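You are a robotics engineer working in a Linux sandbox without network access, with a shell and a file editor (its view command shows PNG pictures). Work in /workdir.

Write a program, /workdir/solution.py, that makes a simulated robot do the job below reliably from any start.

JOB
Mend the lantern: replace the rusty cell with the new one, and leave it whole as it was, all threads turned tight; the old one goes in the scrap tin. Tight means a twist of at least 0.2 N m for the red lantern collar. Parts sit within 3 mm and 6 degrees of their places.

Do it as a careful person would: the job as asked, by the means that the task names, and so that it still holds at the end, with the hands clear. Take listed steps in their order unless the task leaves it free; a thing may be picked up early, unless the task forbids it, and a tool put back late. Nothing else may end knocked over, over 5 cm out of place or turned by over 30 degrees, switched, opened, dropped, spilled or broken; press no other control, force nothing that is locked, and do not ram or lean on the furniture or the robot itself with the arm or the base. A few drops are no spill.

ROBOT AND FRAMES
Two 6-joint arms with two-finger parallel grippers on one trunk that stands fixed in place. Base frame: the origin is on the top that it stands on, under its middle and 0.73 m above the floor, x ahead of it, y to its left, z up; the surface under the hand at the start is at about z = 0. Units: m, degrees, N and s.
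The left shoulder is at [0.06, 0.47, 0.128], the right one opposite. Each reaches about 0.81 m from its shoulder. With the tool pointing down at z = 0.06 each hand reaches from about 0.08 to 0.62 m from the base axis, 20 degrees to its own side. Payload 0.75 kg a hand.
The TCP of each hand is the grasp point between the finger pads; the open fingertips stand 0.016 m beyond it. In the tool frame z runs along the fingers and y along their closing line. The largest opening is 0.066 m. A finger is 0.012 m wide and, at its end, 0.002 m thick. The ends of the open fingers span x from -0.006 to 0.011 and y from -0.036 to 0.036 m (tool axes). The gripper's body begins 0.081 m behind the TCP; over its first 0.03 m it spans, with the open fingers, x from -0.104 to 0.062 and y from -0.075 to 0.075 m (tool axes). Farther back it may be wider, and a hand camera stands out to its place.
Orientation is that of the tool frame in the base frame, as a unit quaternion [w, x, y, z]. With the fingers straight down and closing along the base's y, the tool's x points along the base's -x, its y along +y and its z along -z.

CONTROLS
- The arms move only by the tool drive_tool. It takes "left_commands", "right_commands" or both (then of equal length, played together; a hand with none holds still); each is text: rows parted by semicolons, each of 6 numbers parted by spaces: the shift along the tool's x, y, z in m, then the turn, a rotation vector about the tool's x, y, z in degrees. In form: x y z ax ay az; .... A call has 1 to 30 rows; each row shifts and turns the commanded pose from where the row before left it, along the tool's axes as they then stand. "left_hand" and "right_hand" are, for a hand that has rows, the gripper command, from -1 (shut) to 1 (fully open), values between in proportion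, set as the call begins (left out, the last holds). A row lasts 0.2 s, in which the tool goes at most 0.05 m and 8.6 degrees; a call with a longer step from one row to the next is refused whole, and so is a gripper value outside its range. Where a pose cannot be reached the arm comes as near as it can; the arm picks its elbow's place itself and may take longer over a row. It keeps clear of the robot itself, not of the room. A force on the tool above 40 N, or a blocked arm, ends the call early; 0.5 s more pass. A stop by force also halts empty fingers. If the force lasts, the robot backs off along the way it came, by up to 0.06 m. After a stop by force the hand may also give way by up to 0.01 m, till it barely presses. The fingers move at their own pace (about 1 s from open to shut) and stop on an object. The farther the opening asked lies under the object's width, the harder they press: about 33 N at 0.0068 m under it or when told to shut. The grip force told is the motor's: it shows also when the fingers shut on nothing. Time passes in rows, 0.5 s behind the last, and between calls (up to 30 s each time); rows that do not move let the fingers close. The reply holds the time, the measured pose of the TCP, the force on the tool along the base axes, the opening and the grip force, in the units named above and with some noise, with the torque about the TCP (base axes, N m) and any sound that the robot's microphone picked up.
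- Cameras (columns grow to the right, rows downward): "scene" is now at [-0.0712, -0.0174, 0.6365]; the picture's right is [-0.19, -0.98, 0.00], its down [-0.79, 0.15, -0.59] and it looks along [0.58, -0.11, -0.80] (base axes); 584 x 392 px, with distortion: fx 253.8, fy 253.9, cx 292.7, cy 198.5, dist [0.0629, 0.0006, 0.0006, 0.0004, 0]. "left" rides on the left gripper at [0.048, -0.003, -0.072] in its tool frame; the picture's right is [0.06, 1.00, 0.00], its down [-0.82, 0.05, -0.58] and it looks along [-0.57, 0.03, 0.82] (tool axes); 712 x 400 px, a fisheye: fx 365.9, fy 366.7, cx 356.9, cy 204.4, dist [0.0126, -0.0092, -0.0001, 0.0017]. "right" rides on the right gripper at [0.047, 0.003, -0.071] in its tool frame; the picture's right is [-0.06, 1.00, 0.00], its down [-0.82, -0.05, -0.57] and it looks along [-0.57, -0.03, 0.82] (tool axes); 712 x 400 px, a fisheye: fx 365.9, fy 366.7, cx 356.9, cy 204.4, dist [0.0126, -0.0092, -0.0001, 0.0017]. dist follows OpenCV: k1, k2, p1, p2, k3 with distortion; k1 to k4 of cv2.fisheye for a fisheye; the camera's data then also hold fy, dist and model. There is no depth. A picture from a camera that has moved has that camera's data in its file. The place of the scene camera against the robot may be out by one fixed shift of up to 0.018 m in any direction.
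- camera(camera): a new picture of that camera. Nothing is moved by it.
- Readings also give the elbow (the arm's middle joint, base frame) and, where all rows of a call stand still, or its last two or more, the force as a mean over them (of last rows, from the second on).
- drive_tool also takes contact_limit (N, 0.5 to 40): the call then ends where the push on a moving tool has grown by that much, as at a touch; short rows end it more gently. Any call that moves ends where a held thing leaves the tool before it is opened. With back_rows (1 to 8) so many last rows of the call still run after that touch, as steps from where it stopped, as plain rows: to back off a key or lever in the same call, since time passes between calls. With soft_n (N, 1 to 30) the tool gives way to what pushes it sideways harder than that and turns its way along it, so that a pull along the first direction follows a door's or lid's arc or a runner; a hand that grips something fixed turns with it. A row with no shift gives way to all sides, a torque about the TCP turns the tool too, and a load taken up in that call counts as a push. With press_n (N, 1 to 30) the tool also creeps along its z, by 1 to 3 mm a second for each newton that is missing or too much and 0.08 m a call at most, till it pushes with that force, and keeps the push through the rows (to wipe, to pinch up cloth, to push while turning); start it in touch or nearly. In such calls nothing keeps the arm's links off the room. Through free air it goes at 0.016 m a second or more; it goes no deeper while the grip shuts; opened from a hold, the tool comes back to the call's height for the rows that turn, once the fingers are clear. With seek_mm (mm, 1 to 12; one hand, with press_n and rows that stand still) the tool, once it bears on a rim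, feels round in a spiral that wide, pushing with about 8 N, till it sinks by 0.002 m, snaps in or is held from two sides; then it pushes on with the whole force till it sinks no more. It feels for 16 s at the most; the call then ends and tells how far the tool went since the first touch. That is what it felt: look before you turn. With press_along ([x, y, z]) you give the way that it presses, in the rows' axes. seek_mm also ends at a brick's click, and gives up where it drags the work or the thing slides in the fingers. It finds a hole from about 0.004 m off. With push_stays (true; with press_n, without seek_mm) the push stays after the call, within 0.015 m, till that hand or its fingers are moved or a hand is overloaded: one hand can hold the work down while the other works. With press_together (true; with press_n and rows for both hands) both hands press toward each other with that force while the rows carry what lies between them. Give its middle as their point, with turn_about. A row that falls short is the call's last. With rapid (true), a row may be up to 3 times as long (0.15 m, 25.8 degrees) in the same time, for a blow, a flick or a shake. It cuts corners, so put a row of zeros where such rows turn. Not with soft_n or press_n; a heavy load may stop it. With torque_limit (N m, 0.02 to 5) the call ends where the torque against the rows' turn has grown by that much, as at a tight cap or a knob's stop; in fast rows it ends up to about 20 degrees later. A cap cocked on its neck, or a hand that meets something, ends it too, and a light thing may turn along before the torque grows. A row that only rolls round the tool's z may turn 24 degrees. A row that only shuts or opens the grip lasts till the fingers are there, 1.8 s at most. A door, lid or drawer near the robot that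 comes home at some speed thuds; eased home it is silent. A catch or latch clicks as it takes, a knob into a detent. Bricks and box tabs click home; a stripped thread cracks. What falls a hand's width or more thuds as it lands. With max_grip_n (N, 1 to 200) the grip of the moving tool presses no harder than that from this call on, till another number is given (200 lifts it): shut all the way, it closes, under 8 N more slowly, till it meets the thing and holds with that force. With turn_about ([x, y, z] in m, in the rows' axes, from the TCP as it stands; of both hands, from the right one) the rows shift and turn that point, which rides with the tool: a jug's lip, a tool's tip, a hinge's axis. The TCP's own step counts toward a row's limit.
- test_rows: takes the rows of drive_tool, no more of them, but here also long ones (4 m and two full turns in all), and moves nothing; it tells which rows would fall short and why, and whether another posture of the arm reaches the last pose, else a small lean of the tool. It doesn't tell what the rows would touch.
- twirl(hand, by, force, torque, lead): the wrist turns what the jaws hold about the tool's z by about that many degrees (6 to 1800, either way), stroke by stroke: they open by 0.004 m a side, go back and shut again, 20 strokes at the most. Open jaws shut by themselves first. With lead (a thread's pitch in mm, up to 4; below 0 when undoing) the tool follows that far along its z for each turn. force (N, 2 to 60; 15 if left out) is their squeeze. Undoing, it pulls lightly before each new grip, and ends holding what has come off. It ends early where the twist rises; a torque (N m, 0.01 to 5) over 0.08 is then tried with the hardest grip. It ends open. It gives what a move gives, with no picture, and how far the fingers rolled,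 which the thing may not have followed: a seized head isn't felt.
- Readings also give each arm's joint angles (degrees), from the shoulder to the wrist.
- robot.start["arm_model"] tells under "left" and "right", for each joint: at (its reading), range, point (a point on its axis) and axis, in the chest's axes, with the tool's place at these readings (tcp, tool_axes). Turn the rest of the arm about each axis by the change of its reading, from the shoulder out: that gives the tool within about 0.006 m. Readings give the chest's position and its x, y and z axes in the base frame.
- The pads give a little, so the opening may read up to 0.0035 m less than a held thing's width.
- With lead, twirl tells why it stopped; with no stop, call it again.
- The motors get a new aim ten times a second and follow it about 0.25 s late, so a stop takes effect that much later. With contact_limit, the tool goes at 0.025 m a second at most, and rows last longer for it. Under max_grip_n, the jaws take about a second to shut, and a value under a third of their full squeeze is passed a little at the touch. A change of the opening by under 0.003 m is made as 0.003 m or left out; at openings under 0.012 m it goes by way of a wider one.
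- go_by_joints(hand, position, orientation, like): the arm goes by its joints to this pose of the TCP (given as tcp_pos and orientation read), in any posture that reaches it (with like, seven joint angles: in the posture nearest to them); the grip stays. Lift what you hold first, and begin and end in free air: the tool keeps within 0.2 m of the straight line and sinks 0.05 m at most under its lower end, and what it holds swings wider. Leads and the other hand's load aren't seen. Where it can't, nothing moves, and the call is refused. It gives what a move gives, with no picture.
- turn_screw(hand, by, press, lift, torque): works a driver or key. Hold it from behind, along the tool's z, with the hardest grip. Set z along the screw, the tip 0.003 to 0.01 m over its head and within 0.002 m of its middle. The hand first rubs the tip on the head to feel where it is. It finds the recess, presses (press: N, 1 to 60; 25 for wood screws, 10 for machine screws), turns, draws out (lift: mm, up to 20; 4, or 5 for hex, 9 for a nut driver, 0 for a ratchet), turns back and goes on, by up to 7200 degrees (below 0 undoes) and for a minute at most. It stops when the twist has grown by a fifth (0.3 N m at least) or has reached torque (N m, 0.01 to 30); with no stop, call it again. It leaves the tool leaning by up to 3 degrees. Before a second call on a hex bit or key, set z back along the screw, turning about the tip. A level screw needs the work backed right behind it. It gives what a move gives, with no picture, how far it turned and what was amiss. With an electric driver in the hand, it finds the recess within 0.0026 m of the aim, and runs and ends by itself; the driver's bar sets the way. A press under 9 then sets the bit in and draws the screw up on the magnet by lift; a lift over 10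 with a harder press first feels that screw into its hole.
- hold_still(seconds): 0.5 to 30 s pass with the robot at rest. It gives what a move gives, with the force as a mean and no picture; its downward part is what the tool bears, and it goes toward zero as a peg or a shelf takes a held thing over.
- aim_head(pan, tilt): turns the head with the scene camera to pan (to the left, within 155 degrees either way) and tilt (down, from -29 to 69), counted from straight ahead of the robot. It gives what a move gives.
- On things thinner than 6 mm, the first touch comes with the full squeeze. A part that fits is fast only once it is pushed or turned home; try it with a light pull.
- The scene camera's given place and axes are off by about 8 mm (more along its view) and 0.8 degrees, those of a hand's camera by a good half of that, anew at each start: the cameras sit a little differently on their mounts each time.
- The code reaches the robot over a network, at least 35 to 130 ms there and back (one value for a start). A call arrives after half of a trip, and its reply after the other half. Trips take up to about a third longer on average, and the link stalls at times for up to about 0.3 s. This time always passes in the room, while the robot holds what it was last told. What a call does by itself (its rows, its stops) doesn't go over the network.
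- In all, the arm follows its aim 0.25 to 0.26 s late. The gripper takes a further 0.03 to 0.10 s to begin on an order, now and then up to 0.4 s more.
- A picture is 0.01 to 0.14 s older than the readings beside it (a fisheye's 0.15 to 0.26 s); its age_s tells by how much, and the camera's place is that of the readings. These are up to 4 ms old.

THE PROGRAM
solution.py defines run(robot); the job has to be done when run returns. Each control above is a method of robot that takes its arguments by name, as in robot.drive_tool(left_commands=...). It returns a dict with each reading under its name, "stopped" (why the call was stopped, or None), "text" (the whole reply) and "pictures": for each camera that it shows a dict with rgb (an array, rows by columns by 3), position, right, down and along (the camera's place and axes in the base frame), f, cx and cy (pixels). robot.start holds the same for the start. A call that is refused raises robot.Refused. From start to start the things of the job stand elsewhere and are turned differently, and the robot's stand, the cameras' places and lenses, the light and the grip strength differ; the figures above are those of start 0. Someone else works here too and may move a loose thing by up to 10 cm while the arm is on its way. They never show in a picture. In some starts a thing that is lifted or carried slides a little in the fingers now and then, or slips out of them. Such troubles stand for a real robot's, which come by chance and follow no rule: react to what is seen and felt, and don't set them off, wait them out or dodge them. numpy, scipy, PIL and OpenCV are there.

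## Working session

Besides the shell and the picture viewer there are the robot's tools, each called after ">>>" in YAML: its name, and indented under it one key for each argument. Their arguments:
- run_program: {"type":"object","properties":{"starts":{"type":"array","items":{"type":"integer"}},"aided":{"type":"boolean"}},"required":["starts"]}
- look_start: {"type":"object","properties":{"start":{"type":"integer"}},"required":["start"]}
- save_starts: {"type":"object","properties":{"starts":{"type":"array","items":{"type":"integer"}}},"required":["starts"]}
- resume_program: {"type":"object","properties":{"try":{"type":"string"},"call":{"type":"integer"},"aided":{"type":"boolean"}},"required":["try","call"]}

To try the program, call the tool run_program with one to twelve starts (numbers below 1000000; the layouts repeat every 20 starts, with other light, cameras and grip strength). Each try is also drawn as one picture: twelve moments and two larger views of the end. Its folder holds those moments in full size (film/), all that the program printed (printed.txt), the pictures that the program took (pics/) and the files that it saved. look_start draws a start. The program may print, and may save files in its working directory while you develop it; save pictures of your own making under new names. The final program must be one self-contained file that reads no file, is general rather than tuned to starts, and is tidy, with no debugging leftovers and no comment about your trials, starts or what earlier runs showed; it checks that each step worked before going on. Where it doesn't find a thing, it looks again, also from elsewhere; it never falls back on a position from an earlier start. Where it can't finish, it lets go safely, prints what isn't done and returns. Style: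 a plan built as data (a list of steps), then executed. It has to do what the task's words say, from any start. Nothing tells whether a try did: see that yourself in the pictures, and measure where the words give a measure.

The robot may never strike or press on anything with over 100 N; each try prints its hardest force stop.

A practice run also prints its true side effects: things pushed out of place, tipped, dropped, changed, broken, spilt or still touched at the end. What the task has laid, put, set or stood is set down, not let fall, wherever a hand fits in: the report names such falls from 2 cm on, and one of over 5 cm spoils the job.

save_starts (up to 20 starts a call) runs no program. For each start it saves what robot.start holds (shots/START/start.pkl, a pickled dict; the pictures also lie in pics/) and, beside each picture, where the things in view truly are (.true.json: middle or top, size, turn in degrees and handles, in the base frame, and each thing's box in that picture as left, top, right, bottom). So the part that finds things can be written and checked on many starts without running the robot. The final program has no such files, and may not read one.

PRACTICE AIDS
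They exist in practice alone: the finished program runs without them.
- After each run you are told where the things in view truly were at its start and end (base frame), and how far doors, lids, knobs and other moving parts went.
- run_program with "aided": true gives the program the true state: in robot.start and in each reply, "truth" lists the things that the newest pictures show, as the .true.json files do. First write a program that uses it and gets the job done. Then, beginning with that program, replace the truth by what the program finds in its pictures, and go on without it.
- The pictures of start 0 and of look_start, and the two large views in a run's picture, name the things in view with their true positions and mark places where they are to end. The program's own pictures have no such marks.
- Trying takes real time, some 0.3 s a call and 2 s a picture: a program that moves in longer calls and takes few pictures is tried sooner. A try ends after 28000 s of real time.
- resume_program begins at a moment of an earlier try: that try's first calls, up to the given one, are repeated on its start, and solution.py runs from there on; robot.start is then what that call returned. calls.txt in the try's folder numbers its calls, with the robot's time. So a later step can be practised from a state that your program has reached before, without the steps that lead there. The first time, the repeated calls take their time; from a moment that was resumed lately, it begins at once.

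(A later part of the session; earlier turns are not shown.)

```bash
cd /workdir && sed -n 421,620p src/60_job.py; cat src/50_bench.py
```

```text
        deliver(arm, point)

    # ---- the collar's thread

    def at_collar(self, height, turn):
        """The upright hand's pose at the collar, when that has its underside at this height."""
        centre = self.bench.lantern.p
        point = at_height(centre, height + self.bench.parts["collar"].hold)
        return grasp_pose(point, bearing(self.worker.shoulder, centre) + turn, 0.0)

    def grip_collar(self, height, turn):
        """Rolls the open hand round the collar to this turn, and shuts it."""
        arm, goal = self.worker, self.at_collar(height, turn)
        if gap(arm.pose.p, goal.p) > 0.01 or arm.pose.p[2] > goal.p[2] + 0.02:
            self.travel(arm, at_least(self.at_collar(height, 0.0), LANTERN_TOP + 0.026), within=0.0015)
            arm.move(self.at_collar(0.078, 0.0), stride=0.008, within=0.0015)
            arm.move(self.at_collar(height, 0.0), stride=0.006)
        arm.roll(wrapped(yaw_of(arm.pose) - yaw_of(goal) + turn) - turn)
        arm.move(goal, stride=0.006, within=0.001)
        arm.set_opening(0, max_grip_n=SQUEEZE)
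        if abs(arm.opening - self.bench.parts["collar"].width) > 0.004:
            raise Mishap("the fingers did not close on the collar")

    def collar_is_free(self):
        """Raises the gripped collar a little, and sees whether the lantern's foot stays down."""
        arm, start = self.worker, self.worker.pose
        arm.move(start.shifted(0.008 * UP), stride=0.004)
        view = arm.look()
        cameras = [self.bench.lantern.shifted(rise * UP).inverse() @ view.pose for rise in (0, arm.pose.p[2] - start.p[2])]
        misses = see_foot(view, cameras[0], 12)
        log('free?', mm(arm.pose.p - start.p), [(len(misses(c)), round(float(np.median(misses(c))), 1)) for c in cameras], arm.force)  #DBG
        arm.move(start.shifted(0.001 * UP), stride=0.003)
        stayed, risen = (misses(camera) for camera in cameras)
        return not len(stayed) or abs(np.median(stayed)) < abs(np.median(risen))

    def turn_until_tight(self):
        """Turns the collar stroke by stroke until the twist has grown enough above that of free running."""
        arm, growth = self.worker, 0.0
        while growth < TIGHT_TWIST:
            sunk = PITCH * sum(angle for angle, _ in self.twists) / (2 * np.pi)
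            if sunk > 6 * PITCH:
                raise Trouble("the collar does not get tight")
            self.grip_collar(max(COLLAR_TIGHT, self.bench.parts["collar"].seat - sunk), np.pi / 2)
            arm.nudge([0, 0, -0.002, 0, 0, 0])
            turned = 0.0
            trace = []  #DBG
            while turned < 3.1 and growth < TIGHT_TWIST:
                angle = np.radians(20 if growth < 0.08 else 8 if growth < 0.2 else 4)
                arm.roll(angle, -PITCH * angle / (2 * np.pi), pace=0.12)
                turned += angle
                self.twists.append((angle, arm.moment[2]))
                growth = arm.moment[2] - np.median([twist for _, twist in self.twists[:20]])
                trace.append('%.2f/%.0f/%.0f' % (arm.moment[2], arm.force[2], arm.pose.p[2] * 1000))  #DBG
            log('screw', '%.1f' % (sunk * 1000), *trace)  #DBG
            arm.release()
        return sum(angle for angle, _ in self.twists) / (2 * np.pi)

    # ---- the steps of the plan

    def find_lantern(self):
        bench = self.bench
        for pan in (0, 25, -25):
            bench.overview = self.look_over(pan)
            foot = spot_colour(bench.overview, FOOT, bench_grid([0.3, 0, 0], 0.3, 0.006), 1)
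            if foot and foot[0][1] > 0.6:
                break
        else:
            raise Trouble("the lantern is not to be found")
        bench.place_lantern(upright(foot[0][0]))
        self.worker, self.helper = sorted(self.arms, key=lambda arm: gap(arm.shoulder, bench.lantern.p))
        self.survey(self.worker)
        self.aligned(bench.overview)

    def find_loose_things(self):
        for part in self.bench.at(ON_BENCH):
            part.pose = next((upright(place) for place in self.hints(self.bench.overview, part)), None)
        for part in self.bench.at(ON_BENCH):
            self.locate(part)
        self.bench.map_clutter()

    def unscrew(self):
        arm, collar = self.worker, self.bench.parts["collar"]
        for stroke in range(14):
            self.grip_collar(min(COLLAR_TIGHT + stroke * PITCH / 2, collar.seat), -np.pi / 2)
            arm.roll(-np.pi, PITCH / 2)
            log('undo', stroke, mm(arm.pose.p), arm.force, arm.moment, arm.opening)  #DBG
            undone = COLLAR_TIGHT + (stroke + 1) * PITCH / 2 > collar.seat and self.collar_is_free()
            arm.release()
            if undone:
                arm.roll(np.pi / 2)
                return
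        raise Trouble("the collar does not come off")

    def put(self, name, goal):
        part = self.bench.parts[name]
        for _ in range(8):
            if part.place == goal and not part.fallen:
                return
            self.advance(part, goal)
        raise Trouble(f"the {name} could not be put {goal}")

    def screw_down(self):
        """A collar that binds before it has run down its thread is undone and started anew."""
        if self.turn_until_tight() < 2.3:
            self.twists = []
            self.unscrew()
            raise Mishap("the collar binds too early")

    def withdraw(self):
        self.rise(self.worker)  #DBG
        self.look_at(self.worker, self.bench.lantern.p)  #DBG
        for arm in self.arms:
            self.park(arm)
        self.look_over()  #DBG

    # ---- when something goes wrong

    def free_hands(self):
        """Opens the hands that carry nothing, notes what they have lost, and raises both."""
        for arm in self.arms:
            if arm.held and not arm.holds():
                self.doubt(arm.held)
            if not arm.holds() and (arm.held or not arm.parked):
                arm.release()
            self.rise(arm)

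    def unload(self):
        for arm in self.arms:
            if arm.held:
                self.set_down(arm, self.bench.free_spot(arm.held, [arm]))

    def recover(self):
        """Finds what has been lost or moved, and sets down what is still held."""
        self.free_hands()
        if self.worker.calibrated:
            standing = [part for part in self.bench.at(ON_BENCH) if part is not self.bench.tin or not self.bench.at(IN_TIN)]
            for part in self.bench.at(LOST):
                self.seek(part)
            for part in standing:
                self.locate(part)
        self.unload()

    def carry_out(self, step, *arguments):
        for attempt in range(6):
            try:
                if attempt:
                    self.recover()
                return step(self, *arguments)
            except (Mishap, self.robot.Refused) as mishap:
                print(f"Mishap: {mishap}.")
                log('MISHAP', mishap)  #DBG
        raise Trouble("there were too many mishaps")

    def give_up(self):
        """Sets down what is held and takes the hands away, as far as that can be done."""
        for action in (self.free_hands, self.unload, self.free_hands, self.unload, self.withdraw):
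            try:
                action()
            except (Trouble, self.robot.Refused) as trouble:
                print(f"While letting go: {trouble}.")


PLAN = [
    ("find the lantern", Job.find_lantern),
    ("find the new cell and the scrap tin", Job.find_loose_things),
    ("unscrew the collar", Job.unscrew),
    ("take the collar off", Job.put, "collar", ON_BENCH),
    ("take the globe off", Job.put, "globe", ON_BENCH),
    ("take the light head with its reflector off", Job.put, "head", ON_BENCH),
    ("put the rusty cell in the scrap tin", Job.put, "rusty cell", IN_TIN),
    ("put the new cell in", Job.put, "new cell", IN_LANTERN),
    ("put the light head back", Job.put, "head", IN_LANTERN),
    ("put the globe back", Job.put, "globe", IN_LANTERN),
    ("put the collar back", Job.put, "collar", IN_LANTERN),
    ("screw the collar tight", Job.screw_down),
    ("take the hands away", Job.withdraw),
]


def run(robot):
    job = Job(robot)
    first = restore(job)  #DBG
    for index, (_, *step) in enumerate(PLAN):
        if index < first: continue  #DBG
        checkpoint(job, index)  #DBG
        log('STEP', _)  #DBG
        try:
            job.carry_out(*step)
        except Trouble as trouble:
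            log('TROUBLE', trouble)  #DBG
            job.give_up()
            print(f"Stopped: {trouble}. Not done: " + "; ".join(entry[0] for entry in PLAN[index:]) + ".")
            return
    print("The lantern is mended.")


# ---------------------------------------------------------------- the bench and what is on it

ON_BENCH, IN_LANTERN, IN_TIN, IN_HAND, LOST = "on the bench", "in the lantern", "in the tin", "in the hand", "lost"
PAD = np.array([0.0, 0.0, 0.008])
NECK_TOP, TIN_FLOOR = 0.056, 0.004
LOOK_HEIGHT = 0.16

# Points on the open fingers, the gripper's body and the wrist (tool frame).
HAND = 1e-3 * np.array([(x, side * y, z) for side in (1, -1)
                        for z, y, xs in ((16, 36, (-6, 9)), (0, 42, (-8, 12)), (-15, 49, (-13, 15)), (-30, 56, (-19, 18)),
                                         (-50, 66, (-25, 0, 22)), (-60, 15, (35, 70)))
                        for x in xs]
                       + [(x, y, z) for x in np.linspace(-104, 62, 7) for y in np.linspace(-75, 75, 6) for z in (-81, -111)]
                       + [(x, y, z) for x in (-50, 0, 50) for y in (-50, 0, 50) for z in (-150, -190, -230)])


class Part:
    """A loose thing. Heights in m: of its underside when seated in the lantern, of what it has to pass
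    over on the way there, and of the pads above its underside; width is that between the pads."""

    def __init__(self, name, shape, place, seat=0.0, rim=0.0, hold=0.0, width=0.0):
        self.name, self.shape, self.place = name, shape, place
        self.seat, self.rim, self.hold, self.width = seat, rim, hold, width
        self.pose = None
        self.fallen = False
        self.tilt = 0.0

    @property
    def model(self):
        return FALLEN[self.shape] if self.fallen else self.shape

    @property
    def middle(self):
        return self.pose.apply(self.shape.height / 2 * UP)

    @property
    def top(self):
        return self.cylinder()[3]

    def cylinder(self):
        """The upright cylinder (x, y, radius, top) round it."""
        if not self.fallen:
            return *self.pose.p[:2], self.shape.extent, self.pose.p[2] + self.shape.top
        points = self.pose.apply(self.model.circles)
        return *self.middle[:2], np.linalg.norm((points - self.middle)[:, :2], axis=1).max(), points[:, 2].max()


def at_least(pose, height):
    return pose.shifted(max(0.0, height - pose.p[2]) * UP)


def grasp_pose(point, yaw, lean):
    """The hand's pose with the middle of its pads at this point."""
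    pose = hand_pose(point, yaw, lean)
    return pose.shifted(-pose.R @ PAD)


def carry_pose(grip, point, yaw, tilt=0.0):
    """The hand's pose at which a part held like this has this tilt, and its underside's middle at the point."""
    R = hand_pose(point, yaw).R
    axis = R @ grip.R[:, 2]
    R = rotation(unit(np.cross(axis, UP)) * (np.arccos(np.clip(axis[2], -1, 1)) - tilt)) @ R
    return Pose(R, point - R @ grip.p)


def least_lean(arm, *points):
    """The least lean with which the arm can work at all these points, or None."""
    for lean in np.radians([0, 10, 20, -15]):
        if all(arm.reaches(hand_pose(at_height(p + 0.01 * unit(p - arm.shoulder), LOOK_HEIGHT + 0.015),
                                     bearing(arm.shoulder, p), lean)) for p in points):
            return lean
    return None


class Bench:
    """What is known of the things on the bench, and where that leaves room."""

    def __init__(self):
        self.parts = {part.name: part for part in (
            Part("collar", COLLAR, IN_LANTERN, seat=0.051, rim=0.124, hold=0.022, width=0.057),
            Part("globe", GLOBE, IN_LANTERN, seat=0.059, rim=0.114, hold=0.038, width=0.0443),
            Part("head", HEAD, IN_LANTERN, seat=0.056, rim=0.078, hold=0.014, width=0.038),
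            Part("rusty cell", OLD_CELL, IN_LANTERN, seat=0.008, rim=NECK_TOP, hold=0.059, width=0.0316),
            Part("new cell", NEW_CELL, ON_BENCH, seat=0.008, rim=NECK_TOP, hold=0.059, width=0.0316),
            Part("tin", TIN, ON_BENCH))}
        self.tin = self.parts["tin"]
        self.lantern = self.overview = None
        self.clutter = np.zeros((0, 4))
        self.taken = []

    def at(self, place):
        return [part for part in self.parts.values() if part.place == place]

    def seat_pose(self, part):
        return upright(at_height(self.lantern.p, part.seat))

    def place_lantern(self, pose):
        self.lantern = pose
        for part in self.at(IN_LANTERN):
            part.pose = self.seat_pose(part)

    def bareness(self, places, span):
        """The share of bare wood round each of these places in the first picture from the head."""
        around = places[:, None] + bench_grid(np.zeros(3), span, span / 4)
        return sample(colour_map(self.overview, "wood"), self.overview.pixels(around)).mean(1)

    def map_clutter(self):
        """Notes the places that are taken by things which are no part of the job."""
        places = bench_grid([0.1, 0, 0], 0.7, 0.025)
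        places = places[(places[:, 0] > -0.15) & (places[:, 0] < 0.65) & (self.room(places) > 0.06)]
        places = places[self.bareness(places, 0.012) < 0.3]
        self.clutter = np.c_[places[:, :2], np.tile([0.018, 0.2], (len(places), 1))]

    def obstacles(self, without=()):
        """Upright cylinders (x, y, radius, top) round everything that stands on the bench."""
        found = [(*self.lantern.p[:2], radius, top) for radius, top in ((0.088, 0.013), (0.062, FOOT_TOP), (0.025, NECK_TOP))]
        return np.array(found + [part.cylinder() for part in self.parts.values()
                                 if part.pose is not None and part.place != IN_HAND and part not in without])

    def room(self, places, without=()):
        """The distance from each of these places to the nearest obstacle."""
        things = self.obstacles(without)
        return (np.linalg.norm(places[:, None, :2] - things[:, :2], axis=-1) - things[:, 2]).min(1)

    def clearance(self, pose, without=()):
        """The room round the open hand; one that leans far also has to mind the clutter."""
        points, things = pose.apply(HAND)[:, None], self.obstacles(without)
        if pose.R[2, 2] > -0.9:
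            things = np.vstack([things, self.clutter])
        beside = np.linalg.norm(points[..., :2] - things[:, :2], axis=-1) - things[:, 2]
        return min(np.maximum(beside, points[..., 2] - things[:, 3]).min(), 4 * points[..., 2].min())

    def ceiling(self):
        """The height at which fingertips or a carried part pass over everything."""
        return max(self.obstacles()[:, 3].max(), 0.07) + 0.014

    def lifted(self, arm, pose):
        """The pose, raised so far that the hand and its load pass over everything."""
        lowest = pose.apply(HAND)[:, 2].min()
        if arm.held:
            lowest = min(lowest, (pose @ arm.grip).apply(FALLEN[arm.held.shape].circles)[:, 2].min())
        return pose.shifted(max(0.0, self.ceiling() - lowest) * UP)

    def can_work(self, arm, pose, without=()):
        """Whether the hand has room at this pose, and reaches it from above."""
        return self.clearance(pose, without) > 0 and arm.reaches(pose) and arm.reaches(at_least(pose, LOOK_HEIGHT + 0.012))

    def best_yaw(self, arm, pose_at, point, without=(), liked=0.0):
        """The yaw at which pose_at(yaw) has the most room; liked is its best angle to the arm's plane."""
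        heading = bearing(arm.shoulder, point)

        def merit(turn):
            return min(self.clearance(pose_at(heading + turn), without), 0.012) - 0.002 * abs(abs(turn) - liked)
        for turn in sorted(np.radians([0, -20, 20, -40, 40, -65, 65, -90, 90]), key=merit, reverse=True):
            if self.can_work(arm, pose_at(heading + turn), without):
                return heading + turn
        return None

    def free_spot(self, part, arms):
        """A bare place on the bench that these arms reach well, away from the other things."""
        spots = bench_grid([0.27, 0, 0], 0.4, 0.02)
        spots = spots[(spots[:, 0] > 0.14) & (spots[:, 0] < 0.37)]
        room = np.min([self.room(spots, [part])] + [np.linalg.norm(spots - spot, axis=1) - 0.03 for spot in self.taken], 0)
        spans = np.array([np.linalg.norm((spots - arm.shoulder)[:, :2], axis=1) for arm in arms])
        cost = 8 * np.maximum((0.13 if part.fallen else 0.085) - room, 0) + 9 * (room < 0.035) \
            + 6 * np.maximum(spans.max(0) - 0.53, 0) + 10 * np.maximum(0.27 - spans.min(0), 0) \
            + 2 * np.maximum(0.9 - self.bareness(spots, 0.05), 0) \
            + 0.5 * np.linalg.norm(spots - self.lantern.p, axis=1) + 0.5 * np.abs(spots[:, 0] - 0.25)
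        for spot in spots[np.argsort(cost)[:40]]:
            if all(least_lean(arm, spot) is not None for arm in arms):
                return spot
        raise Trouble(f"there is no free place for the {part.name}")

    def places_for(self, part, middle, span, step):
        """The places in this square where the part could be."""
        places = bench_grid(at_height(middle, 0.0), span, step)
        places = places[(places[:, 0] > 0.03) & (places[:, 0] < 0.55) & (np.abs(places[:, 1]) < 0.48)]
        return places[self.vacant(places, part)]

    def vacant(self, places, part):
        """Which places are not in the lantern's foot or the clutter nor, for a fallen part, in another thing."""
        vacant = np.abs(self.lantern.local(places)[:, :2]).max(1) > 0.06
        vacant &= KDTree(self.clutter[:, :2]).query(places[:, :2])[0] > 0.018
        for other in self.at(ON_BENCH):
            if part.fallen and other is not part and other.pose is not None:
                vacant &= np.linalg.norm((places - other.middle)[:, :2], axis=1) > other.shape.radius + 0.008
        return vacant

    def vantage(self, arm, point, yaw):
        """A pose from which the hand's camera sees this point of the bench, or None."""
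        for back, lean in ((0.06, 0), (0.09, 0), (0.1, 10), (0.13, 20), (0.17, 25), (0.22, 30), (0.0, -15), (-0.04, -25)):
            pose = hand_pose(at_height(point, LOOK_HEIGHT) + about_z(yaw) @ [-back, 0, 0], yaw, np.radians(lean))
            pose = self.lifted(arm, pose)
            if abs(pose.p[1]) < abs(arm.shoulder[1]) + 0.03 and arm.reaches(pose.shifted(0.01 * UP)):
                return pose
        return None
```

```bash
cd /workdir && cat src/40_shapes.py
```

```text
# ---------------------------------------------------------------- round parts

NEAR, FAR, ROUND = (0, 62), (100, 180), (0, 180)


class Shape:
    """A round part, measured in mm from the middle of its underside.

    rings: (radius, height, arc) of its visible circles; an arc is counted from the side that faces the eye.
    sides: (radius, from, to) of the walls whose outline shows.
    doubt: the share of its lines that reflections may fake."""

    def __init__(self, radius, height, colour, rings, sides, doubt=0.03):
        self.radius, self.height, self.colour = radius * 1e-3, height * 1e-3, colour
        self.rings, self.sides, self.doubt = rings, sides, doubt
        self.top = 1e-3 * max([height] + [z + 1 for _, z, _ in rings])
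        self.extent = 1e-3 * max([radius] + [r for r, _, _ in rings])

    def outline(self, eye):
        """Points and tangents of the lines seen from the eye, in the part's own frame."""
        points, tangents = [], []
        for radius, z, (first, last) in self.rings:
            count = max(2, int((last - first) * radius ** 0.5 / 36))
            half = np.radians(first + (last - first) * (np.arange(count) + 0.5) / count)
            angle = np.r_[half, -half]
            points.append(np.c_[radius * np.cos(angle), radius * np.sin(angle), 0 * angle + z])
            tangents.append(np.c_[-np.sin(angle), np.cos(angle), 0 * angle])
        for radius, low, high in self.sides:
            x = radius * min(0.95, 1e-3 * radius / np.hypot(*eye[:2]))
            z = np.arange(low, high, 4.0)
            for y in np.array([1, -1]) * np.sqrt(radius ** 2 - x ** 2):
                points.append(np.c_[0 * z + x, 0 * z + y, z])
                tangents.append(np.tile(UP, (len(z), 1)))
        facing = about_z(np.arctan2(eye[1], eye[0])).T
        return 1e-3 * np.vstack(points) @ facing, np.vstack(tangents) @ facing

    def cover(self):
        """Points within the silhouette and just outside it, for an eye that lies towards +x and above."""
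        r, h = self.radius, self.height
        inner = [(r * np.cos(a), r * np.sin(a), h * z) for a in (-0.8, 0, 0.8) for z in (0.1, 0.35, 0.6, 0.85)]
        inner += [(0.85 * r * np.cos(a), 0.85 * r * np.sin(a), h) for a in np.radians(np.arange(0, 360, 60))]
        r = 1.2 * r + 0.004
        outer = [(0, side * r, h * z) for side in (1, -1) for z in (0.1, 0.5, 0.9)]
        outer += [(way * r * np.cos(a), r * np.sin(a), h * (way < 0)) for way in (1, -1) for a in (-0.7, 0, 0.7)]
        return np.array(inner), np.array(outer)

    def fit(self, view, place):
        """The part's pose, standing near this place, and the share of its lines that lie on edges."""
        return fit_shape(view, self, upright(place), on_level(0.008))


class Tin(Shape):
    """An open box with rounded corners."""

    def __init__(self, length, width, height, corner):
        super().__init__((length + width) / 4, height, "grey", [], [])
        angle = np.radians(np.arange(0, 360, 4.0))
        ways = np.c_[np.cos(angle), np.sin(angle)]
        core, low, high = np.array([length, width]) / 2 - corner, 0 * angle, 0 * angle + length
        for _ in range(20):
            middle = (low + high) / 2
            beyond = np.maximum(np.abs(ways) * middle[:, None] - core, 0)
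            outside = np.linalg.norm(beyond, axis=1) > corner
            low, high = np.where(outside, low, middle), np.where(outside, middle, high)
        self.rim = 1e-3 * np.c_[ways * low[:, None], 0 * angle + height]
        self.extent = 1e-3 * low.max()
        self.normals = np.c_[unit(beyond) * np.sign(ways), 0 * angle]

    def outline(self, eye):
        near = (self.normals * (eye - self.rim)).sum(1, keepdims=True) > 0
        return self.rim - 0.003 * near * self.normals, np.cross(UP, self.normals)

    def match(self, view, poses):
        """How well the tin's grey fills its rim, and ends beyond it, at each of these poses."""
        rim, normals = self.rim[::3], self.normals[::3]
        shares = []
        for offsets in (np.vstack([rim - 0.005 * normals, rim * [0.5, 0.5, 1]]),
                        np.vstack([rim + 0.007 * normals, (rim + 0.007 * normals) * [1, 1, 0]])):
            points = np.array([pose.apply(offsets) for pose in poses])
            pixels = view.pixels(points)
            seen = view.inside(pixels, 1) & in_sight(view, self, points)
            grey = sample(colour_map(view, "dull"), pixels)
            if shares:
                grey, seen = np.minimum(*np.split(grey, 2, 1)), np.logical_and(*np.split(seen, 2, 1))
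            shares.append((grey * seen).sum(1) / np.maximum(seen.sum(1), 0.2 * seen.shape[1]))
        return shares[0] - shares[1]

    def fit(self, view, place):
        """The tin's pose near this place, and the share of its rim that lies on edges."""
        poses = [Pose(about_z(yaw), point) for point in bench_grid(place, 0.03, 0.006) for yaw in np.arange(12) * np.pi / 12]
        match = self.match(view, poses)
        return self.fit_near(view, poses[match.argmax()]) if match.max() > 0.5 else (None, 0.0)

    def fit_near(self, view, guess):
        pose, score = fit_shape(view, self, guess, on_level(0.01) + [free(UP, 0.2, 0.3, turn=True)])
        return pose, min(score, self.match(view, [pose])[0] - 0.25)


class Solid(Shape):
    """A round part in any attitude.

    profile: (radius, height) of its corners, from the bottom up; rings: those of the circles that show on it.
    lie: the tilt of its axis, in degrees, when it lies on its side.
    capped: its top face, unlike its underside, lacks the part's colour."""

    def __init__(self, shape, profile, rings, lie=90, capped=False):
        super().__init__(1e3 * shape.radius, 1e3 * shape.height, shape.colour, [], [], shape.doubt)
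        self.top, self.extent, self.lie, self.capped = shape.top, shape.extent, np.radians(lie), capped
        self.profile = 1e-3 * np.array(profile)
        points, tangents, marked = [], [], []
        for radius, z in rings + profile:
            angle = np.linspace(0, 2 * np.pi, int(10 * radius ** 0.5), endpoint=False)
            points.append(1e-3 * np.c_[radius * np.cos(angle), radius * np.sin(angle), 0 * angle + z])
            tangents.append(np.c_[-np.sin(angle), np.cos(angle), 0 * angle])
            marked += [(radius, z) in rings] * len(angle)
        self.circles, self.tangents, self.marked = np.vstack(points), np.vstack(tangents), np.array(marked)

    def outline(self, eye):
        points, tangents, distance = [self.circles], [self.tangents], np.hypot(*eye[:2])
        for (radius, low), (other, high) in zip(self.profile, self.profile[1:]):
            if radius == other and radius < 0.9 * distance:
                x, z = radius ** 2 / distance, np.arange(low + 0.002, high - 0.001, 0.003)
                for y in np.array([1, -1]) * np.sqrt(radius ** 2 - x ** 2):
                    points.append(np.c_[0 * z + x, 0 * z + y, z] @ about_z(-np.arctan2(eye[1], eye[0])))
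                    tangents.append(np.tile(UP, (len(z), 1)))
        points, tangents = np.vstack(points), np.vstack(tangents)
        rays, steps = unit(eye - points), np.geomspace(0.001, 0.07, 12)
        x, y, z = (points + rays * np.r_[steps, -steps][:, None, None]).T
        solid = np.hypot(x, y) < np.interp(z, *self.profile.T[::-1], left=0, right=0) - 0.0002
        marked = np.r_[self.marked, np.zeros(len(points) - len(self.marked), bool)]
        keep = np.flatnonzero(~solid[:, :12].any(1) & (marked | ~solid[:, 12:].any(1)))
        cells = np.round(rays[keep] * np.linalg.norm(eye) / 0.0025)
        keep = keep[np.unique(cells, axis=0, return_index=True)[1]]
        return points[keep], tangents[keep]

    def cover(self):
        size, angle = np.sqrt(2 * self.radius * self.height / np.pi), np.radians(np.arange(0, 360, 30))
        ring = size * np.c_[np.cos(angle), np.sin(angle), 0 * angle]
        return np.vstack([0.85 * ring, 0.45 * ring[::2]]) + self.radius * UP, 2 * ring + self.radius * UP

    def middle(self, pose):
        return pose.apply(self.height / 2 * UP)

    def resting(self, place, heading, tilt):
        """The pose with its middle over the place and its lowest edge on the bench."""
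        R = about_z(heading) @ rotation([0, tilt, 0])
        lowest = (self.profile @ [-np.sin(tilt), np.cos(tilt)]).min()
        return Pose(R, at_height(place - self.height / 2 * R[:, 2], -lowest))

    def seen_at(self, view, middle, heading, tilt):
        """The resting pose whose middle shows at the same pixel as this point."""
        height = self.middle(self.resting(middle, heading, tilt))[2]
        return self.resting(view.on_plane(view.pixels(middle), height), heading, tilt)

    def contrast(self, view, pose, shifts):
        """How much more of the part's colour lies just inside its silhouette than outside, at each pixel shift."""
        pixels = view.pixels(pose.apply(self.circles))
        ways = np.c_[np.cos(np.arange(24) * np.pi / 12), np.sin(np.arange(24) * np.pi / 12)]
        hull, middle = cv2.convexHull(pixels.astype(np.float32))[:, 0], pixels.mean(0)
        normals = (np.roll(hull, -1, 0) - hull) @ [[0, -1], [1, 0]]
        reach = 1 / (ways @ normals.T / (((hull - middle) * normals).sum(1) + 1e-9)).max(1)
        inner, outer = (sample(colour_map(view, self.colour), middle + share * reach[:, None] * ways + shifts[:, None]).mean(1)
                        for share in (0.8, 1.2))
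        return inner - outer

    def fit(self, view, place):
        places, trials = bench_grid(at_height(place, self.radius), 0.024, 0.003), []
        shifts = view.pixels(places) - view.pixels(places.mean(0))
        for tilt in (0, np.pi, *self.lie + np.radians([-70, -40, -20, 0, 20, 40, 70])):
            for heading in np.radians(np.arange(0, 1 if tilt in (0, np.pi) else 360, 15)):
                pose = self.seen_at(view, places.mean(0), heading, tilt)
                points, tangents = self.outline(pose.local(view.pose.p))
                pixels, normals = image_normals(view, view.pose, pose.apply(points), tangents @ pose.R.T)
                merit = edge_merit(view, pixels + shifts[:, None], normals, 2.0).mean(1) + 0.3 * self.contrast(view, pose, shifts)
                trials.append((merit.max(), places[merit.argmax()], heading, tilt))
        trials.sort(key=lambda trial: -trial[0])
        trials = trials[:4] + [trial for trial in trials[4:] if trial[3] in (0, np.pi, self.lie)][:6]
        pose, score = best(self.fit_near(view, self.seen_at(view, *trial[1:])) for trial in trials)
        heading, tilt = attitude(pose)
        flipped = self.lie if abs(tilt - self.lie) < 0.01 else np.pi - tilt
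        return best([(pose, score), self.fit_near(view, self.seen_at(view, self.middle(pose), heading + np.pi, flipped))])

    def fit_near(self, view, pose):
        """The resting pose near this one and its score; a part that leans on something has to fit better."""
        misses = np.abs(attitude(pose)[1] - np.array([0, np.pi, self.lie]))
        leaning = misses.min() > 0.01
        for span in (0.1, 0):
            lever = pose.p - self.middle(pose)
            ways = [UP, unit(np.cross(UP, pose.R[:, 2]))][:2 if leaning else int(misses[2] < 0.01)]
            turns = [(np.r_[np.cross(way, lever), way], span, 0.2) for way in ways]
            pose, score = fit_shape(view, self, pose, on_level(0.03 * span) + turns)
            pose = self.seen_at(view, self.middle(pose), *attitude(pose))
        contrast = self.contrast(view, pose, np.zeros((1, 2)))[0]
        return pose, score - 0.08 * leaning - 0.5 * max(0, 0.6 - contrast) - 0.4 * self.wrong_end(view, pose)

    def wrong_end(self, view, pose):
        """How far the colour of the end that faces the eye speaks against this pose."""
        if not self.capped:
            return 0.0
        top = pose.local(view.pose.p)[2] > 0
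        face = pose.apply(bench_grid(top * self.height * UP, 0.005, 0.005))
        return abs(sample(colour_map(view, self.colour), view.pixels(face)).mean() - (not top))


def best(fits):
    return max(fits, key=lambda fit: fit[1], default=(None, 0.0))


def attitude(pose):
    """The heading of a part's axis and its tilt from upright."""
    axis = pose.R[:, 2]
    return float(np.arctan2(axis[1], axis[0])), float(np.arccos(np.clip(axis[2], -1, 1)))


def edge_tensor(view, blur):
    """Per pixel, the products of the colour gradients (xx, xy, yy)."""
    if blur not in view.tensors:
        image = cv2.GaussianBlur(np.sqrt(view.rgb + 8), (0, 0), blur)
        dy, dx = (blur * d for d in np.gradient(image, axis=(0, 1)))
        view.tensors[blur] = np.stack([(dx * dx).sum(2), (dx * dy).sum(2), (dy * dy).sum(2)], -1)
    return view.tensors[blur]


def edge_strength(view, pixels, normals, blur):
    """The gradient across and along a line with these normals."""
    xx, xy, yy = np.moveaxis(sample(edge_tensor(view, blur), pixels), -1, 0)
    x, y = normals[..., 0], normals[..., 1]
    across = np.maximum(xx * x * x + 2 * xy * x * y + yy * y * y, 0)
    return np.sqrt(across), np.sqrt(np.maximum(xx + yy - across, 0))


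def edge_merit(view, pixels, normals, blur):
    across, along = edge_strength(view, pixels, normals, blur)
    return (across - along) / (across + along + 0.25)


def nearest_edges(view, pixels, normals, reach):
    """The ridge of the gradient nearest to each pixel along its normal, and whether there is one."""
    steps = np.arange(-reach - 0.5, reach + 0.51, 0.5)
    across, along = edge_strength(view, pixels[:, None] + normals[:, None] * steps[:, None], normals[:, None], 1.0)
    before, here, after = across[:, :-2], across[:, 1:-1], across[:, 2:]
    ridge = (here >= before) & (here > after) & (here > 2 * along[:, 1:-1]) & (here > 0.06)
    merit = ridge * here ** 0.5 * np.exp(-(steps[1:-1] / reach) ** 2)
    best = np.arange(len(pixels)), merit.argmax(1)
    step = steps[1:-1][best[1]] + 0.25 * ((after - before) / np.maximum(2 * here - before - after, 1e-6))[best]
    good = ridge[best]
    return pixels + normals * (good * step)[:, None], good


def clear_of_fingers(view, points):
    """Which points the fingers do not hide from a hand's camera."""
    if view.tool is None:
        return np.ones(points.shape[:-1], bool)
    points, eye = view.tool.local(points), view.tool.local(view.pose.p)
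    hidden = np.zeros(points.shape[:-1], bool)
    for side in (1, -1):
        outer, _, inner = (FINGER_EDGES + [0, view.opening / 2, 0]) * [1, side, 1] - eye
        behind = side * points[..., 1] > view.opening / 2
        for edge, other in ((outer, inner), (inner, outer)):
            normal = unit(np.cross(*edge))
            behind &= unit(points - eye) @ normal * np.sign(other[1] @ normal) > -0.008
        hidden |= behind
    return ~hidden


def in_sight(view, shape, points):
    """Which points of a shape neither the fingers nor another held part hide."""
    clear = clear_of_fingers(view, points)
    if view.held and view.held[1] is not shape:
        pose, held = view.held
        eye = pose.local(view.pose.p)
        ray = pose.local(points) - eye
        ends = np.sort([(z - eye[2]) / ray[..., 2] for z in (0, held.height)], axis=0)
        reach = np.clip(-(ray[..., :2] @ eye[:2]) / (ray[..., :2] ** 2).sum(-1), *ends)
        clear &= np.linalg.norm(eye[:2] + reach[..., None] * ray[..., :2], axis=-1) > held.extent + 0.001
    return clear


def fit_shape(view, shape, guess, freedoms, above=-1.0):
    """The pose near the guess at which the shape's lines lie on edges, and the share of them that do.

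    freedoms: (six-vector of shift and turn in the base's axes, span to search either way, spread).
    above: the part is hidden below this height of its own."""
    ways, spans, spreads = (np.array(column, float) for column in zip(*freedoms))

    def lines(pose):
        points, tangents = shape.outline(pose.local(view.pose.p))
        pixels, normals = image_normals(view, view.pose, pose.apply(points), tangents @ pose.R.T)
        bare = points[:, 2] > above
        seen = bare & view.inside(pixels) & in_sight(view, shape, pose.apply(points))
        return points[seen], pixels[seen], normals[seen], seen.sum() / bare.sum()

    def posed(x):
        return guess.nudged(x @ ways)

    x = np.zeros(len(ways))
    for blur, span in ((2.5, spans), (1.2, None)):
        points, pixels, normals, share = lines(posed(x))
        if share < 0.3:
            return guess, 0.0
        moves = np.array([view.pixels(posed(x + 1e-4 * e).apply(points)) - pixels for e in np.eye(len(x))]) / 1e-4
        pace = 1.3 * blur / np.sqrt(((moves * normals).sum(-1) ** 2).mean(1))
        counts = np.ceil(span / pace) if span is not None else np.full(len(x), 2) * (spans > 0)
        grid = np.stack(np.meshgrid(*[np.arange(-n, n + 1) * p for n, p in zip(counts, pace)]), -1).reshape(-1, len(x))
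        nudges, world = grid @ ways, points @ posed(x).R.T
        trials = view.pixels(posed(x).p + world + nudges[:, None, :3] + np.cross(nudges[:, None, 3:], world))
        x = x + grid[edge_merit(view, trials, normals, blur).mean(1).argmax()]
    for reach in (3, 2, 1.5):
        points, pixels, normals, share = lines(posed(x))
        found, good = nearest_edges(view, pixels, normals, reach)

        def misses(x):
            return ((view.pixels(posed(x).apply(points)) - found) * normals).sum(1)[good]
        x = solve(lambda x: np.r_[misses(x) / 0.5, x / spreads], x, 1e-3)
    return posed(x), float((np.abs(misses(x)) < 1.0).sum() / max(len(points), 1)) * (share > 0.3)


def free(way, span, spread, turn=False):
    return (np.r_[0, 0, 0, way] if turn else np.r_[way, 0, 0, 0]), span, spread


def upright(point):
    return Pose(np.eye(3), point)


def on_level(span):
    return [free([1, 0, 0], span, 0.02), free([0, 1, 0], span, 0.02)]


def colour_map(view, colour):
    """How well each pixel has this colour, judged against the wood of the bench."""
    if not view.colours:
        logs = np.log(cv2.GaussianBlur(view.rgb, (0, 0), 0.7) + 10)
        tint = np.dstack([logs[..., 0] - logs[..., 1], logs[..., 2] - logs[..., 1], logs.mean(2)])
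        woody = tint[(np.abs(tint[..., :2] - WOOD_TINT[:2]).max(-1) < 0.12) & (tint[..., 2] > 4.2)]
        wood = np.median(woody, axis=0) if len(woody) > 2000 else WOOD_TINT
        r, b, light = np.moveaxis(tint - wood, -1, 0).astype(np.float32)
        dull = ramp(b - r, 0.04, 0.14) * ramp(b - r, 0.6, 0.45)
        view.colours = {"red": ramp(r, 0.4, 0.6) * ramp(b, -0.15, -0.05),
                        "blue": ramp(b - r, 0.5, 0.75),
                        "rust": ramp(r, 0.15, 0.25) * ramp(r, 0.65, 0.5) * ramp(b, 0.0, -0.08),
                        "dull": dull,
                        "grey": dull * ramp(light, -1.1, -0.8),
                        "wood": ramp(np.hypot(r, b), 0.14, 0.08) * ramp(light, -1.0, -0.7)}
    return view.colours[colour]


def bench_grid(middle, span, step):
    side = np.arange(-span, span + 1e-6, step)
    return np.stack(np.meshgrid(side, side, [0.0]), -1).reshape(-1, 3) + middle


def colour_match(view, shape, places):
    """How well a patch of the shape's colour and size stands out at each of these places."""
    ahead = unit((view.pose.p - places) * [1, 1, 0])[:, None]
    shares = []
    for offsets in shape.cover():
        points = places[:, None] + ahead * offsets[:, :1] + np.cross(UP, ahead) * offsets[:, 1:2] + UP * offsets[:, 2:]
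        pixels = view.pixels(points)
        seen = view.inside(pixels, 1) & in_sight(view, shape, points)
        shares.append((sample(colour_map(view, shape.colour), pixels) * seen).sum(1)
                      / np.maximum(seen.sum(1), 0.7 * len(offsets)))
    return shares[0] - 0.7 * shares[1]


def spot_colour(view, shape, places, count=3):
    """The best few of the places for this shape, each with its colour match."""
    match, spots = colour_match(view, shape, places), []
    while len(spots) < count and len(match) and match.max() > 0.3:
        spots.append((places[match.argmax()], float(match.max())))
        match = match * (np.linalg.norm(places - spots[-1][0], axis=1) > 1.2 * shape.radius)
    return spots


WOOD_TINT = np.array([0.13, -0.25, 4.9])
FOOT = Shape(46, 36, "red", [], [])
TIN = Tin(109, 84, 40, 12)
COLLAR = Shape(29, 42, "red", [(22.9, 42.2, ROUND), (26.8, 41.9, FAR), (28.6, 0.2, NEAR), (25.7, 0.9, (135, 180))],
               [(28.5, 6, 26)])
GLOBE = Shape(22.5, 65, "grey", [(22.7, 57.9, (0, 125)), (17.5, 64.2, ROUND), (24.7, 1.1, (0, 80))], [(20.2, 12, 40)],
              doubt=0.1)
HEAD = Shape(20, 48, "grey", [(24.3, 0, (0, 75)), (19.4, 3.5, NEAR), (19.4, 26.4, NEAR), (16.3, 41.6, (0, 125)),
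                              (19, 40.2, (80, 150)), (6.7, 56.9, FAR)], [(19.2, 16, 40), (7.2, 44, 56)], doubt=0.15)
NEW_CELL = Shape(16, 67, "blue", [(15.8, 65.8, FAR), (12, 66.8, ROUND), (14.9, 0.2, NEAR)], [(15.7, 4, 64)])
OLD_CELL = Shape(16, 67, "rust", [(15.8, 65.8, FAR), (5.3, 68.9, ROUND), (14.9, 0.2, NEAR)], [(15.9, 4, 64)])
NECK = Shape(24.5, 56, None, [(24.1, 55.4, (70, 130)), (24.2, 36, (0, 75))], [(24.9, 39, 54)])
CAPPED_NECK = Shape(24.5, 58, None, [(24.4, 58, (0, 75)), (24.2, 36, (0, 50))], [])
FALLEN = {
    COLLAR: Solid(COLLAR, [(28.5, 0), (28.5, 40), (26.8, 42)], [(28.5, 0), (25.7, 0), (26.8, 42), (22.9, 42)]),
    GLOBE: Solid(GLOBE, [(24.7, 0), (24.7, 2), (22.4, 2.1), (22.4, 58), (17.5, 64.5)],
                 [(24.7, 0), (20.2, 0), (17.5, 64.5)], lie=92),
    HEAD: Solid(HEAD, [(24.3, 0), (24.3, 3), (19.3, 3.1), (19.3, 42), (7, 42.1), (7, 57)],
                [(24.3, 0), (24.3, 3), (16.8, 0), (19.3, 26), (7, 57)], lie=101),
    NEW_CELL: Solid(NEW_CELL, [(16, 0), (16, 67.5)], [(16, 0), (16, 67.5)], capped=True),
    OLD_CELL: Solid(OLD_CELL, [(16, 0), (16, 67.5), (5.3, 67.6), (5.3, 70)], [(16, 0), (16, 67.5), (5.3, 70)])}
```

```bash
cd /workdir && cat dev/dbg.py dev/slip.py dev/res.py dev/sum.sh dev/off2.py mk.sh; ls runs
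```

```text
import pickle, time, traceback
np.set_printoptions(precision=3, suppress=True, linewidth=200)
SHORT={'white light head':'head','silver reflector':'refl','clear lantern globe':'globe','red lantern collar':'collar','red lantern foot':'foot','cell':'new','rusty cell':'old','scrap tin':'tin'}
class Rec:
    def __init__(s, robot):
        s._r=robot; s.start=robot.start; s.Refused=robot.Refused; s.log=[]; s.f=open('notes.txt','w'); s.last=robot.start; s.seen={}; s.views=[]; s.ims=[]; s.pic=0; s.checkpoints={}
        if globals().get('RESUME'): s.start=RESUME['start']; s.log=[('skip',{},{})]*RESUME['call']
    def __getattr__(s, name):
        def f(**k):
            r=getattr(s._r,name)(**k)
            s.log.append((name,k,{a:b for a,b in r.items() if a!='pictures'}))
            if name=='camera': s.pic=len(s.log); s.data=r['pictures'][k['camera']]
            if 'clock' in r: s.last=r
            extra=[l for l in r['text'].split('\n') if l and not l.startswith(('clock','left','right','chest','head pan','taken','stop','hardest'))]
            if extra or r['stopped']: log('   [%s]'%name,r['stopped'],extra)
            if name=='camera' and r.get('truth'):
                T=r['truth']['things'] if isinstance(r['truth'],dict) else r['truth']; out=[]
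                for t in T:
                    if 'centre' in t and t['name'] in SHORT:
                        c=np.array(t['centre'])*1000;o=s.seen.get(t['name'])
                        if o is None or abs(o[0]-c).max()>1.5 or abs(o[1]-t.get('tilt',0))>1.5:
                            s.seen[t['name']]=c,t.get('tilt',0);out.append('%s %d %d %d y%d t%d'%(SHORT[t['name']],*c.round(),t['yaw'],t.get('tilt',0)))
                if out: log('          TRUE',' | '.join(out))
            return r
        return f
def log(*a): print('#%d t%.0f'%(len(RB.log),RB.last['clock']),*a,file=RB.f,flush=True)
def mm(v): return (np.asarray(v)*1000).round(1)
def dg(v): return np.degrees(v).round(1)
def seen(arm,v):
    T=RB.log[-1][2].get('truth')
    RB.views.append(dict(i=RB.pic,side=arm.side,data={k:x for k,x in RB.data.items() if k!='rgb'},pose=(v.pose.R,v.pose.p),tool=(v.tool.R,v.tool.p),joints=v.joints,opening=v.opening,truth=T,
        held=arm.held and (arm.held.name,arm.grip.R,arm.grip.p)))
def shown(v,shape,pose,text,S=240):
    if pose is None: im=cv2.resize(v.rgb[::-1,::-1,::-1].astype(np.uint8),(S,S))
    else:
        pts,tan=shape.outline(pose.local(v.pose.p));px=v.pixels(pose.apply(pts));c=(px.max(0)+px.min(0))/2;k=S/(np.ptp(px,axis=0).max()*1.35)
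        M=np.array([[-k,0,S/2+k*c[0]],[0,-k,S/2+k*c[1]]]);im=cv2.warpAffine((255*(v.rgb/255)**.75).astype(np.uint8)[...,::-1].copy(),M,(S,S),flags=cv2.INTER_CUBIC)
        for p,ok in zip(px,in_sight(v,shape,pose.apply(pts))): cv2.circle(im,tuple(np.round((M@[*p,1])*8).astype(int).tolist()),6,(0,255,0) if ok else (255,0,255),-1,cv2.LINE_AA,3)
    cv2.putText(im,'%d %s'%(RB.pic,text),(3,12),0,.42,(0,255,255));RB.ims.append(im)
def P2(p): return None if p is None else (p.R,p.p)
def UP2(p): return None if p is None else Pose(*p)
ARMKEYS='offsets slack command joints origin calibrated parked opening squeeze force moment'.split()
def checkpoint(job,index):
    B=job.bench;o=B.overview
    st=dict(index=index,start={k:(v if k!='pictures' else {c:dict(d,rgb=np.zeros((4,4,3),np.uint8)) for c,d in v.items()}) for k,v in RB.start.items() if k!='truth'},
        lantern=P2(B.lantern),worker=job.worker.side,clutter=B.clutter,parts={n:{k:(P2(v) if k=='pose' else v) for k,v in p.__dict__.items() if k in('pose','place','fallen','tilt')} for n,p in B.parts.items()},
        arms=[dict({k:getattr(a,k) for k in ARMKEYS},mount=P2(a.mount)) for a in job.arms],
        overview=o and dict(rgb=cv2.imencode('.jpg',o.rgb.astype(np.uint8),[1,95])[1].tobytes(),f=o.f[0],fy=o.f[1],cx=o.centre[0],cy=o.centre[1],dist=o.k[:5],position=o.pose.p,right=o.pose.R[:,0],down=o.pose.R[:,1],along=o.pose.R[:,2]))
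    RB.checkpoints[len(RB.log)]=st
def restore(job):
    st=globals().get('RESUME');B=job.bench
    if not st: return 0
    B.lantern=UP2(st['lantern']);B.clutter=st['clutter']
    for n,d in st['parts'].items(): B.parts[n].__dict__.update(d,pose=UP2(d['pose']))
    for a,d in zip(job.arms,st['arms']):
        for k in ARMKEYS: setattr(a,k,d[k])
        a.mount=UP2(d['mount'])
    job.worker,job.helper=job.arms if st['worker']=='left' else job.arms[::-1]
    o=st['overview'];B.overview=View(dict(o,rgb=cv2.imdecode(np.frombuffer(o['rgb'],np.uint8),1)))
    return st['index']
_run=run
def run(robot):
    global RB
    RB=Rec(robot)
    try: _run(RB)
    except Exception: log(traceback.format_exc()); raise
    finally:
        pickle.dump(({a:b for a,b in RB.start.items() if a!='pictures'},RB.log,RB.views),open('log.pkl','wb'))
        pickle.dump(RB.checkpoints,open('checkpoints.pkl','wb'))
        ims=RB.ims
        if ims:
            while len(ims)%8: ims.append(ims[0]*0)
            cv2.imwrite('fits.jpg',np.vstack([np.hstack(ims[i:i+8]) for i in range(0,len(ims),8)]))

SLIP=dict(rng=None,armed=None,p=0.45,done=set())
_grasp=Job.grasp
def grasp(self,arm,part,pose):
    if SLIP['rng'] is None: SLIP['rng']=np.random.default_rng(int(abs(self.worker.offsets).sum()*1e7))
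    key=(part.name,part.place);SLIP['armed']=None
    _grasp(self,arm,part,pose)
    if not part.fallen and key not in SLIP['done'] and SLIP['rng'].random()<SLIP['p']: SLIP['armed']=SLIP['rng'].uniform(-.1,1.1)
    SLIP['done'].add(key)
Job.grasp=grasp
_follow=Arm.follow
def follow(self,way):
    if self.held and SLIP['armed'] is not None and gap(self.forward(way[-1]).p,self.forward(self.joints).p)>.04:
        k=int(np.clip(SLIP['armed'],0,1)*len(way));SLIP['armed']=None
        if k: _follow(self,way[:k])
        log('DROP',self.held.name,'%d/%d'%(k,len(way)),mm((self.pose@self.grip).p-JOB[0].bench.lantern.p))
        rest=(way[k:k+2]+[way[-1]]*2)[:2] if k else [self.joints]*2
        self.send([self.command+q-self.joints for q in rest],opening=self.held.width+.009)
        self.set_opening(.066)
        self.held.width+=1
        try: raise Mishap('dev slip')
        finally: SLIP['fix']=self.held
    _follow(self,way)
Arm.follow=follow
JOB=[]
_init=Job.__init__
def init(self,robot): _init(self,robot);JOB[:]=[self];SLIP.update(rng=None,armed=None,done=set())
Job.__init__=init
_fh=Job.free_hands
def fh(self):
    try: _fh(self)
    finally:
        if SLIP.get('fix'): SLIP.pop('fix').width-=1
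Job.free_hands=fh
import sys,pickle,base64,subprocess
run,call=sys.argv[1],int(sys.argv[2]);C=pickle.load(open(f'runs/{run}/checkpoints.pkl','rb'))
call=max(c for c in C if c<=call);st=dict(C[call],call=call);st['start'].pop('truth',None)
open('dev/resume_state.py','w').write("\nimport base64\nRESUME=pickle.loads(base64.b64decode(%r))\n"%base64.b64encode(pickle.dumps(st))+''.join(open(f).read() for f in sys.argv[3:]))
subprocess.run(['./mk.sh','dev/resume_state.py']);print('resume',run,'call',call,'step',st['index'])
#!/bin/bash
# key events of a run
for d in runs/$1_*; do echo "== $d $(tail -1 $d/notes.txt | cut -d' ' -f1-2) $(tail -1 $d/printed.txt | cut -c1-90)"; grep -E "MISHAP|TROUBLE|Error|turn over|in seat|DROP" $d/notes.txt | cut -c1-150; done
import sys,pickle,time,glob,json;sys.path.insert(0,'.')
import numpy as np
from PIL import Image
exec(''.join(open(f).read() for f in sorted(glob.glob('src/*.py'))))
exec(open('dev/dbg.py').read().split('_run=run')[0])
class RBc: pass
RB=RBc();RB.ims=[];RB.pic=0;RB.log=[];RB.last={'clock':0};RB.f=sys.stdout
SH={'collar':COLLAR,'globe':GLOBE,'head':HEAD,'rusty cell':OLD_CELL,'new cell':NEW_CELL,'tin':TIN}
TN={'collar':'red lantern collar','globe':'clear lantern globe','head':'white light head','rusty cell':'rusty cell','new cell':'cell','tin':'scrap tin','refl':'silver reflector'}
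def views(run,only=None):
    st,lg,V=pickle.load(open(f'runs/{run}/log.pkl','rb'));files=sorted(f for f in glob.glob(f'runs/{run}/pics/*.png') if not f.split('/')[-1].startswith('000_'))
    files.sort(key=lambda f:int(f.split('/')[-1].split('_')[0]))
    cams=[i+1 for i,l in enumerate(lg) if l[0]=='camera'];F=dict(zip(cams,files))
    for d in V:
        if only and d['i'] not in only: continue
        v=View(dict(d['data'],rgb=np.array(Image.open(F[d['i']]).convert('RGB'))));v.pose=Pose(*d['pose']);v.tool=Pose(*d['tool']);v.joints=d['joints'];v.opening=d['opening'];v.i=d['i'];v.truth=d['truth'];v.side=d['side'];v.file=F[d['i']]
        if d['held']: v.held=(v.tool@Pose(*d['held'][1:]),SH[d['held'][0]])
        RB.pic=v.i
        yield v
def true(v,name):
    T=v.truth or []
    for t in (T['things'] if isinstance(T,dict) else T):
        if t['name']==TN[name] and 'centre' in t: return t
def sheet(cols=8,out='dev/m.png'):
    ims=RB.ims
    while len(ims)%cols: ims.append(ims[0]*0)
    cv2.imwrite(out,np.vstack([np.hstack(ims[i:i+cols]) for i in range(0,len(ims),cols)]))
#!/bin/bash
cd /workdir
if [ "$1" = final ]; then cat src/*.py | grep -v '#DBG' > solution.py; else cat src/*.py dev/dbg.py $1 > solution.py; fi
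python -c "import ast;ast.parse(open('solution.py').read())"; wc -l solution.py
002_start0
003_start0
003_start6
003_start8
004_start0
004_start6
005_start0
005_start6
005_start8
006_start0
007_start0
008_start0
009_start0
009_start8
010_start0
010_start8
011_start0
012_start0
013_start0
014_start6
014_start8
015_start0
015_start16
016_start0
016_start16
016_start3
016_start7
017_start3
018_start20
018_start21
018_start22
018_start24
018_start25
018_start26
018_start27
018_start28
018_start29
018_start30
018_start31
018_start36
019_start27
020_start40
020_start42
020_start43
020_start44
020_start45
020_start47
020_start49
020_start50
020_start52
020_start54
021_start21
021_start27
022_start60
022_start62
022_start63
022_start65
022_start67
022_start69
022_start71
022_start74
```

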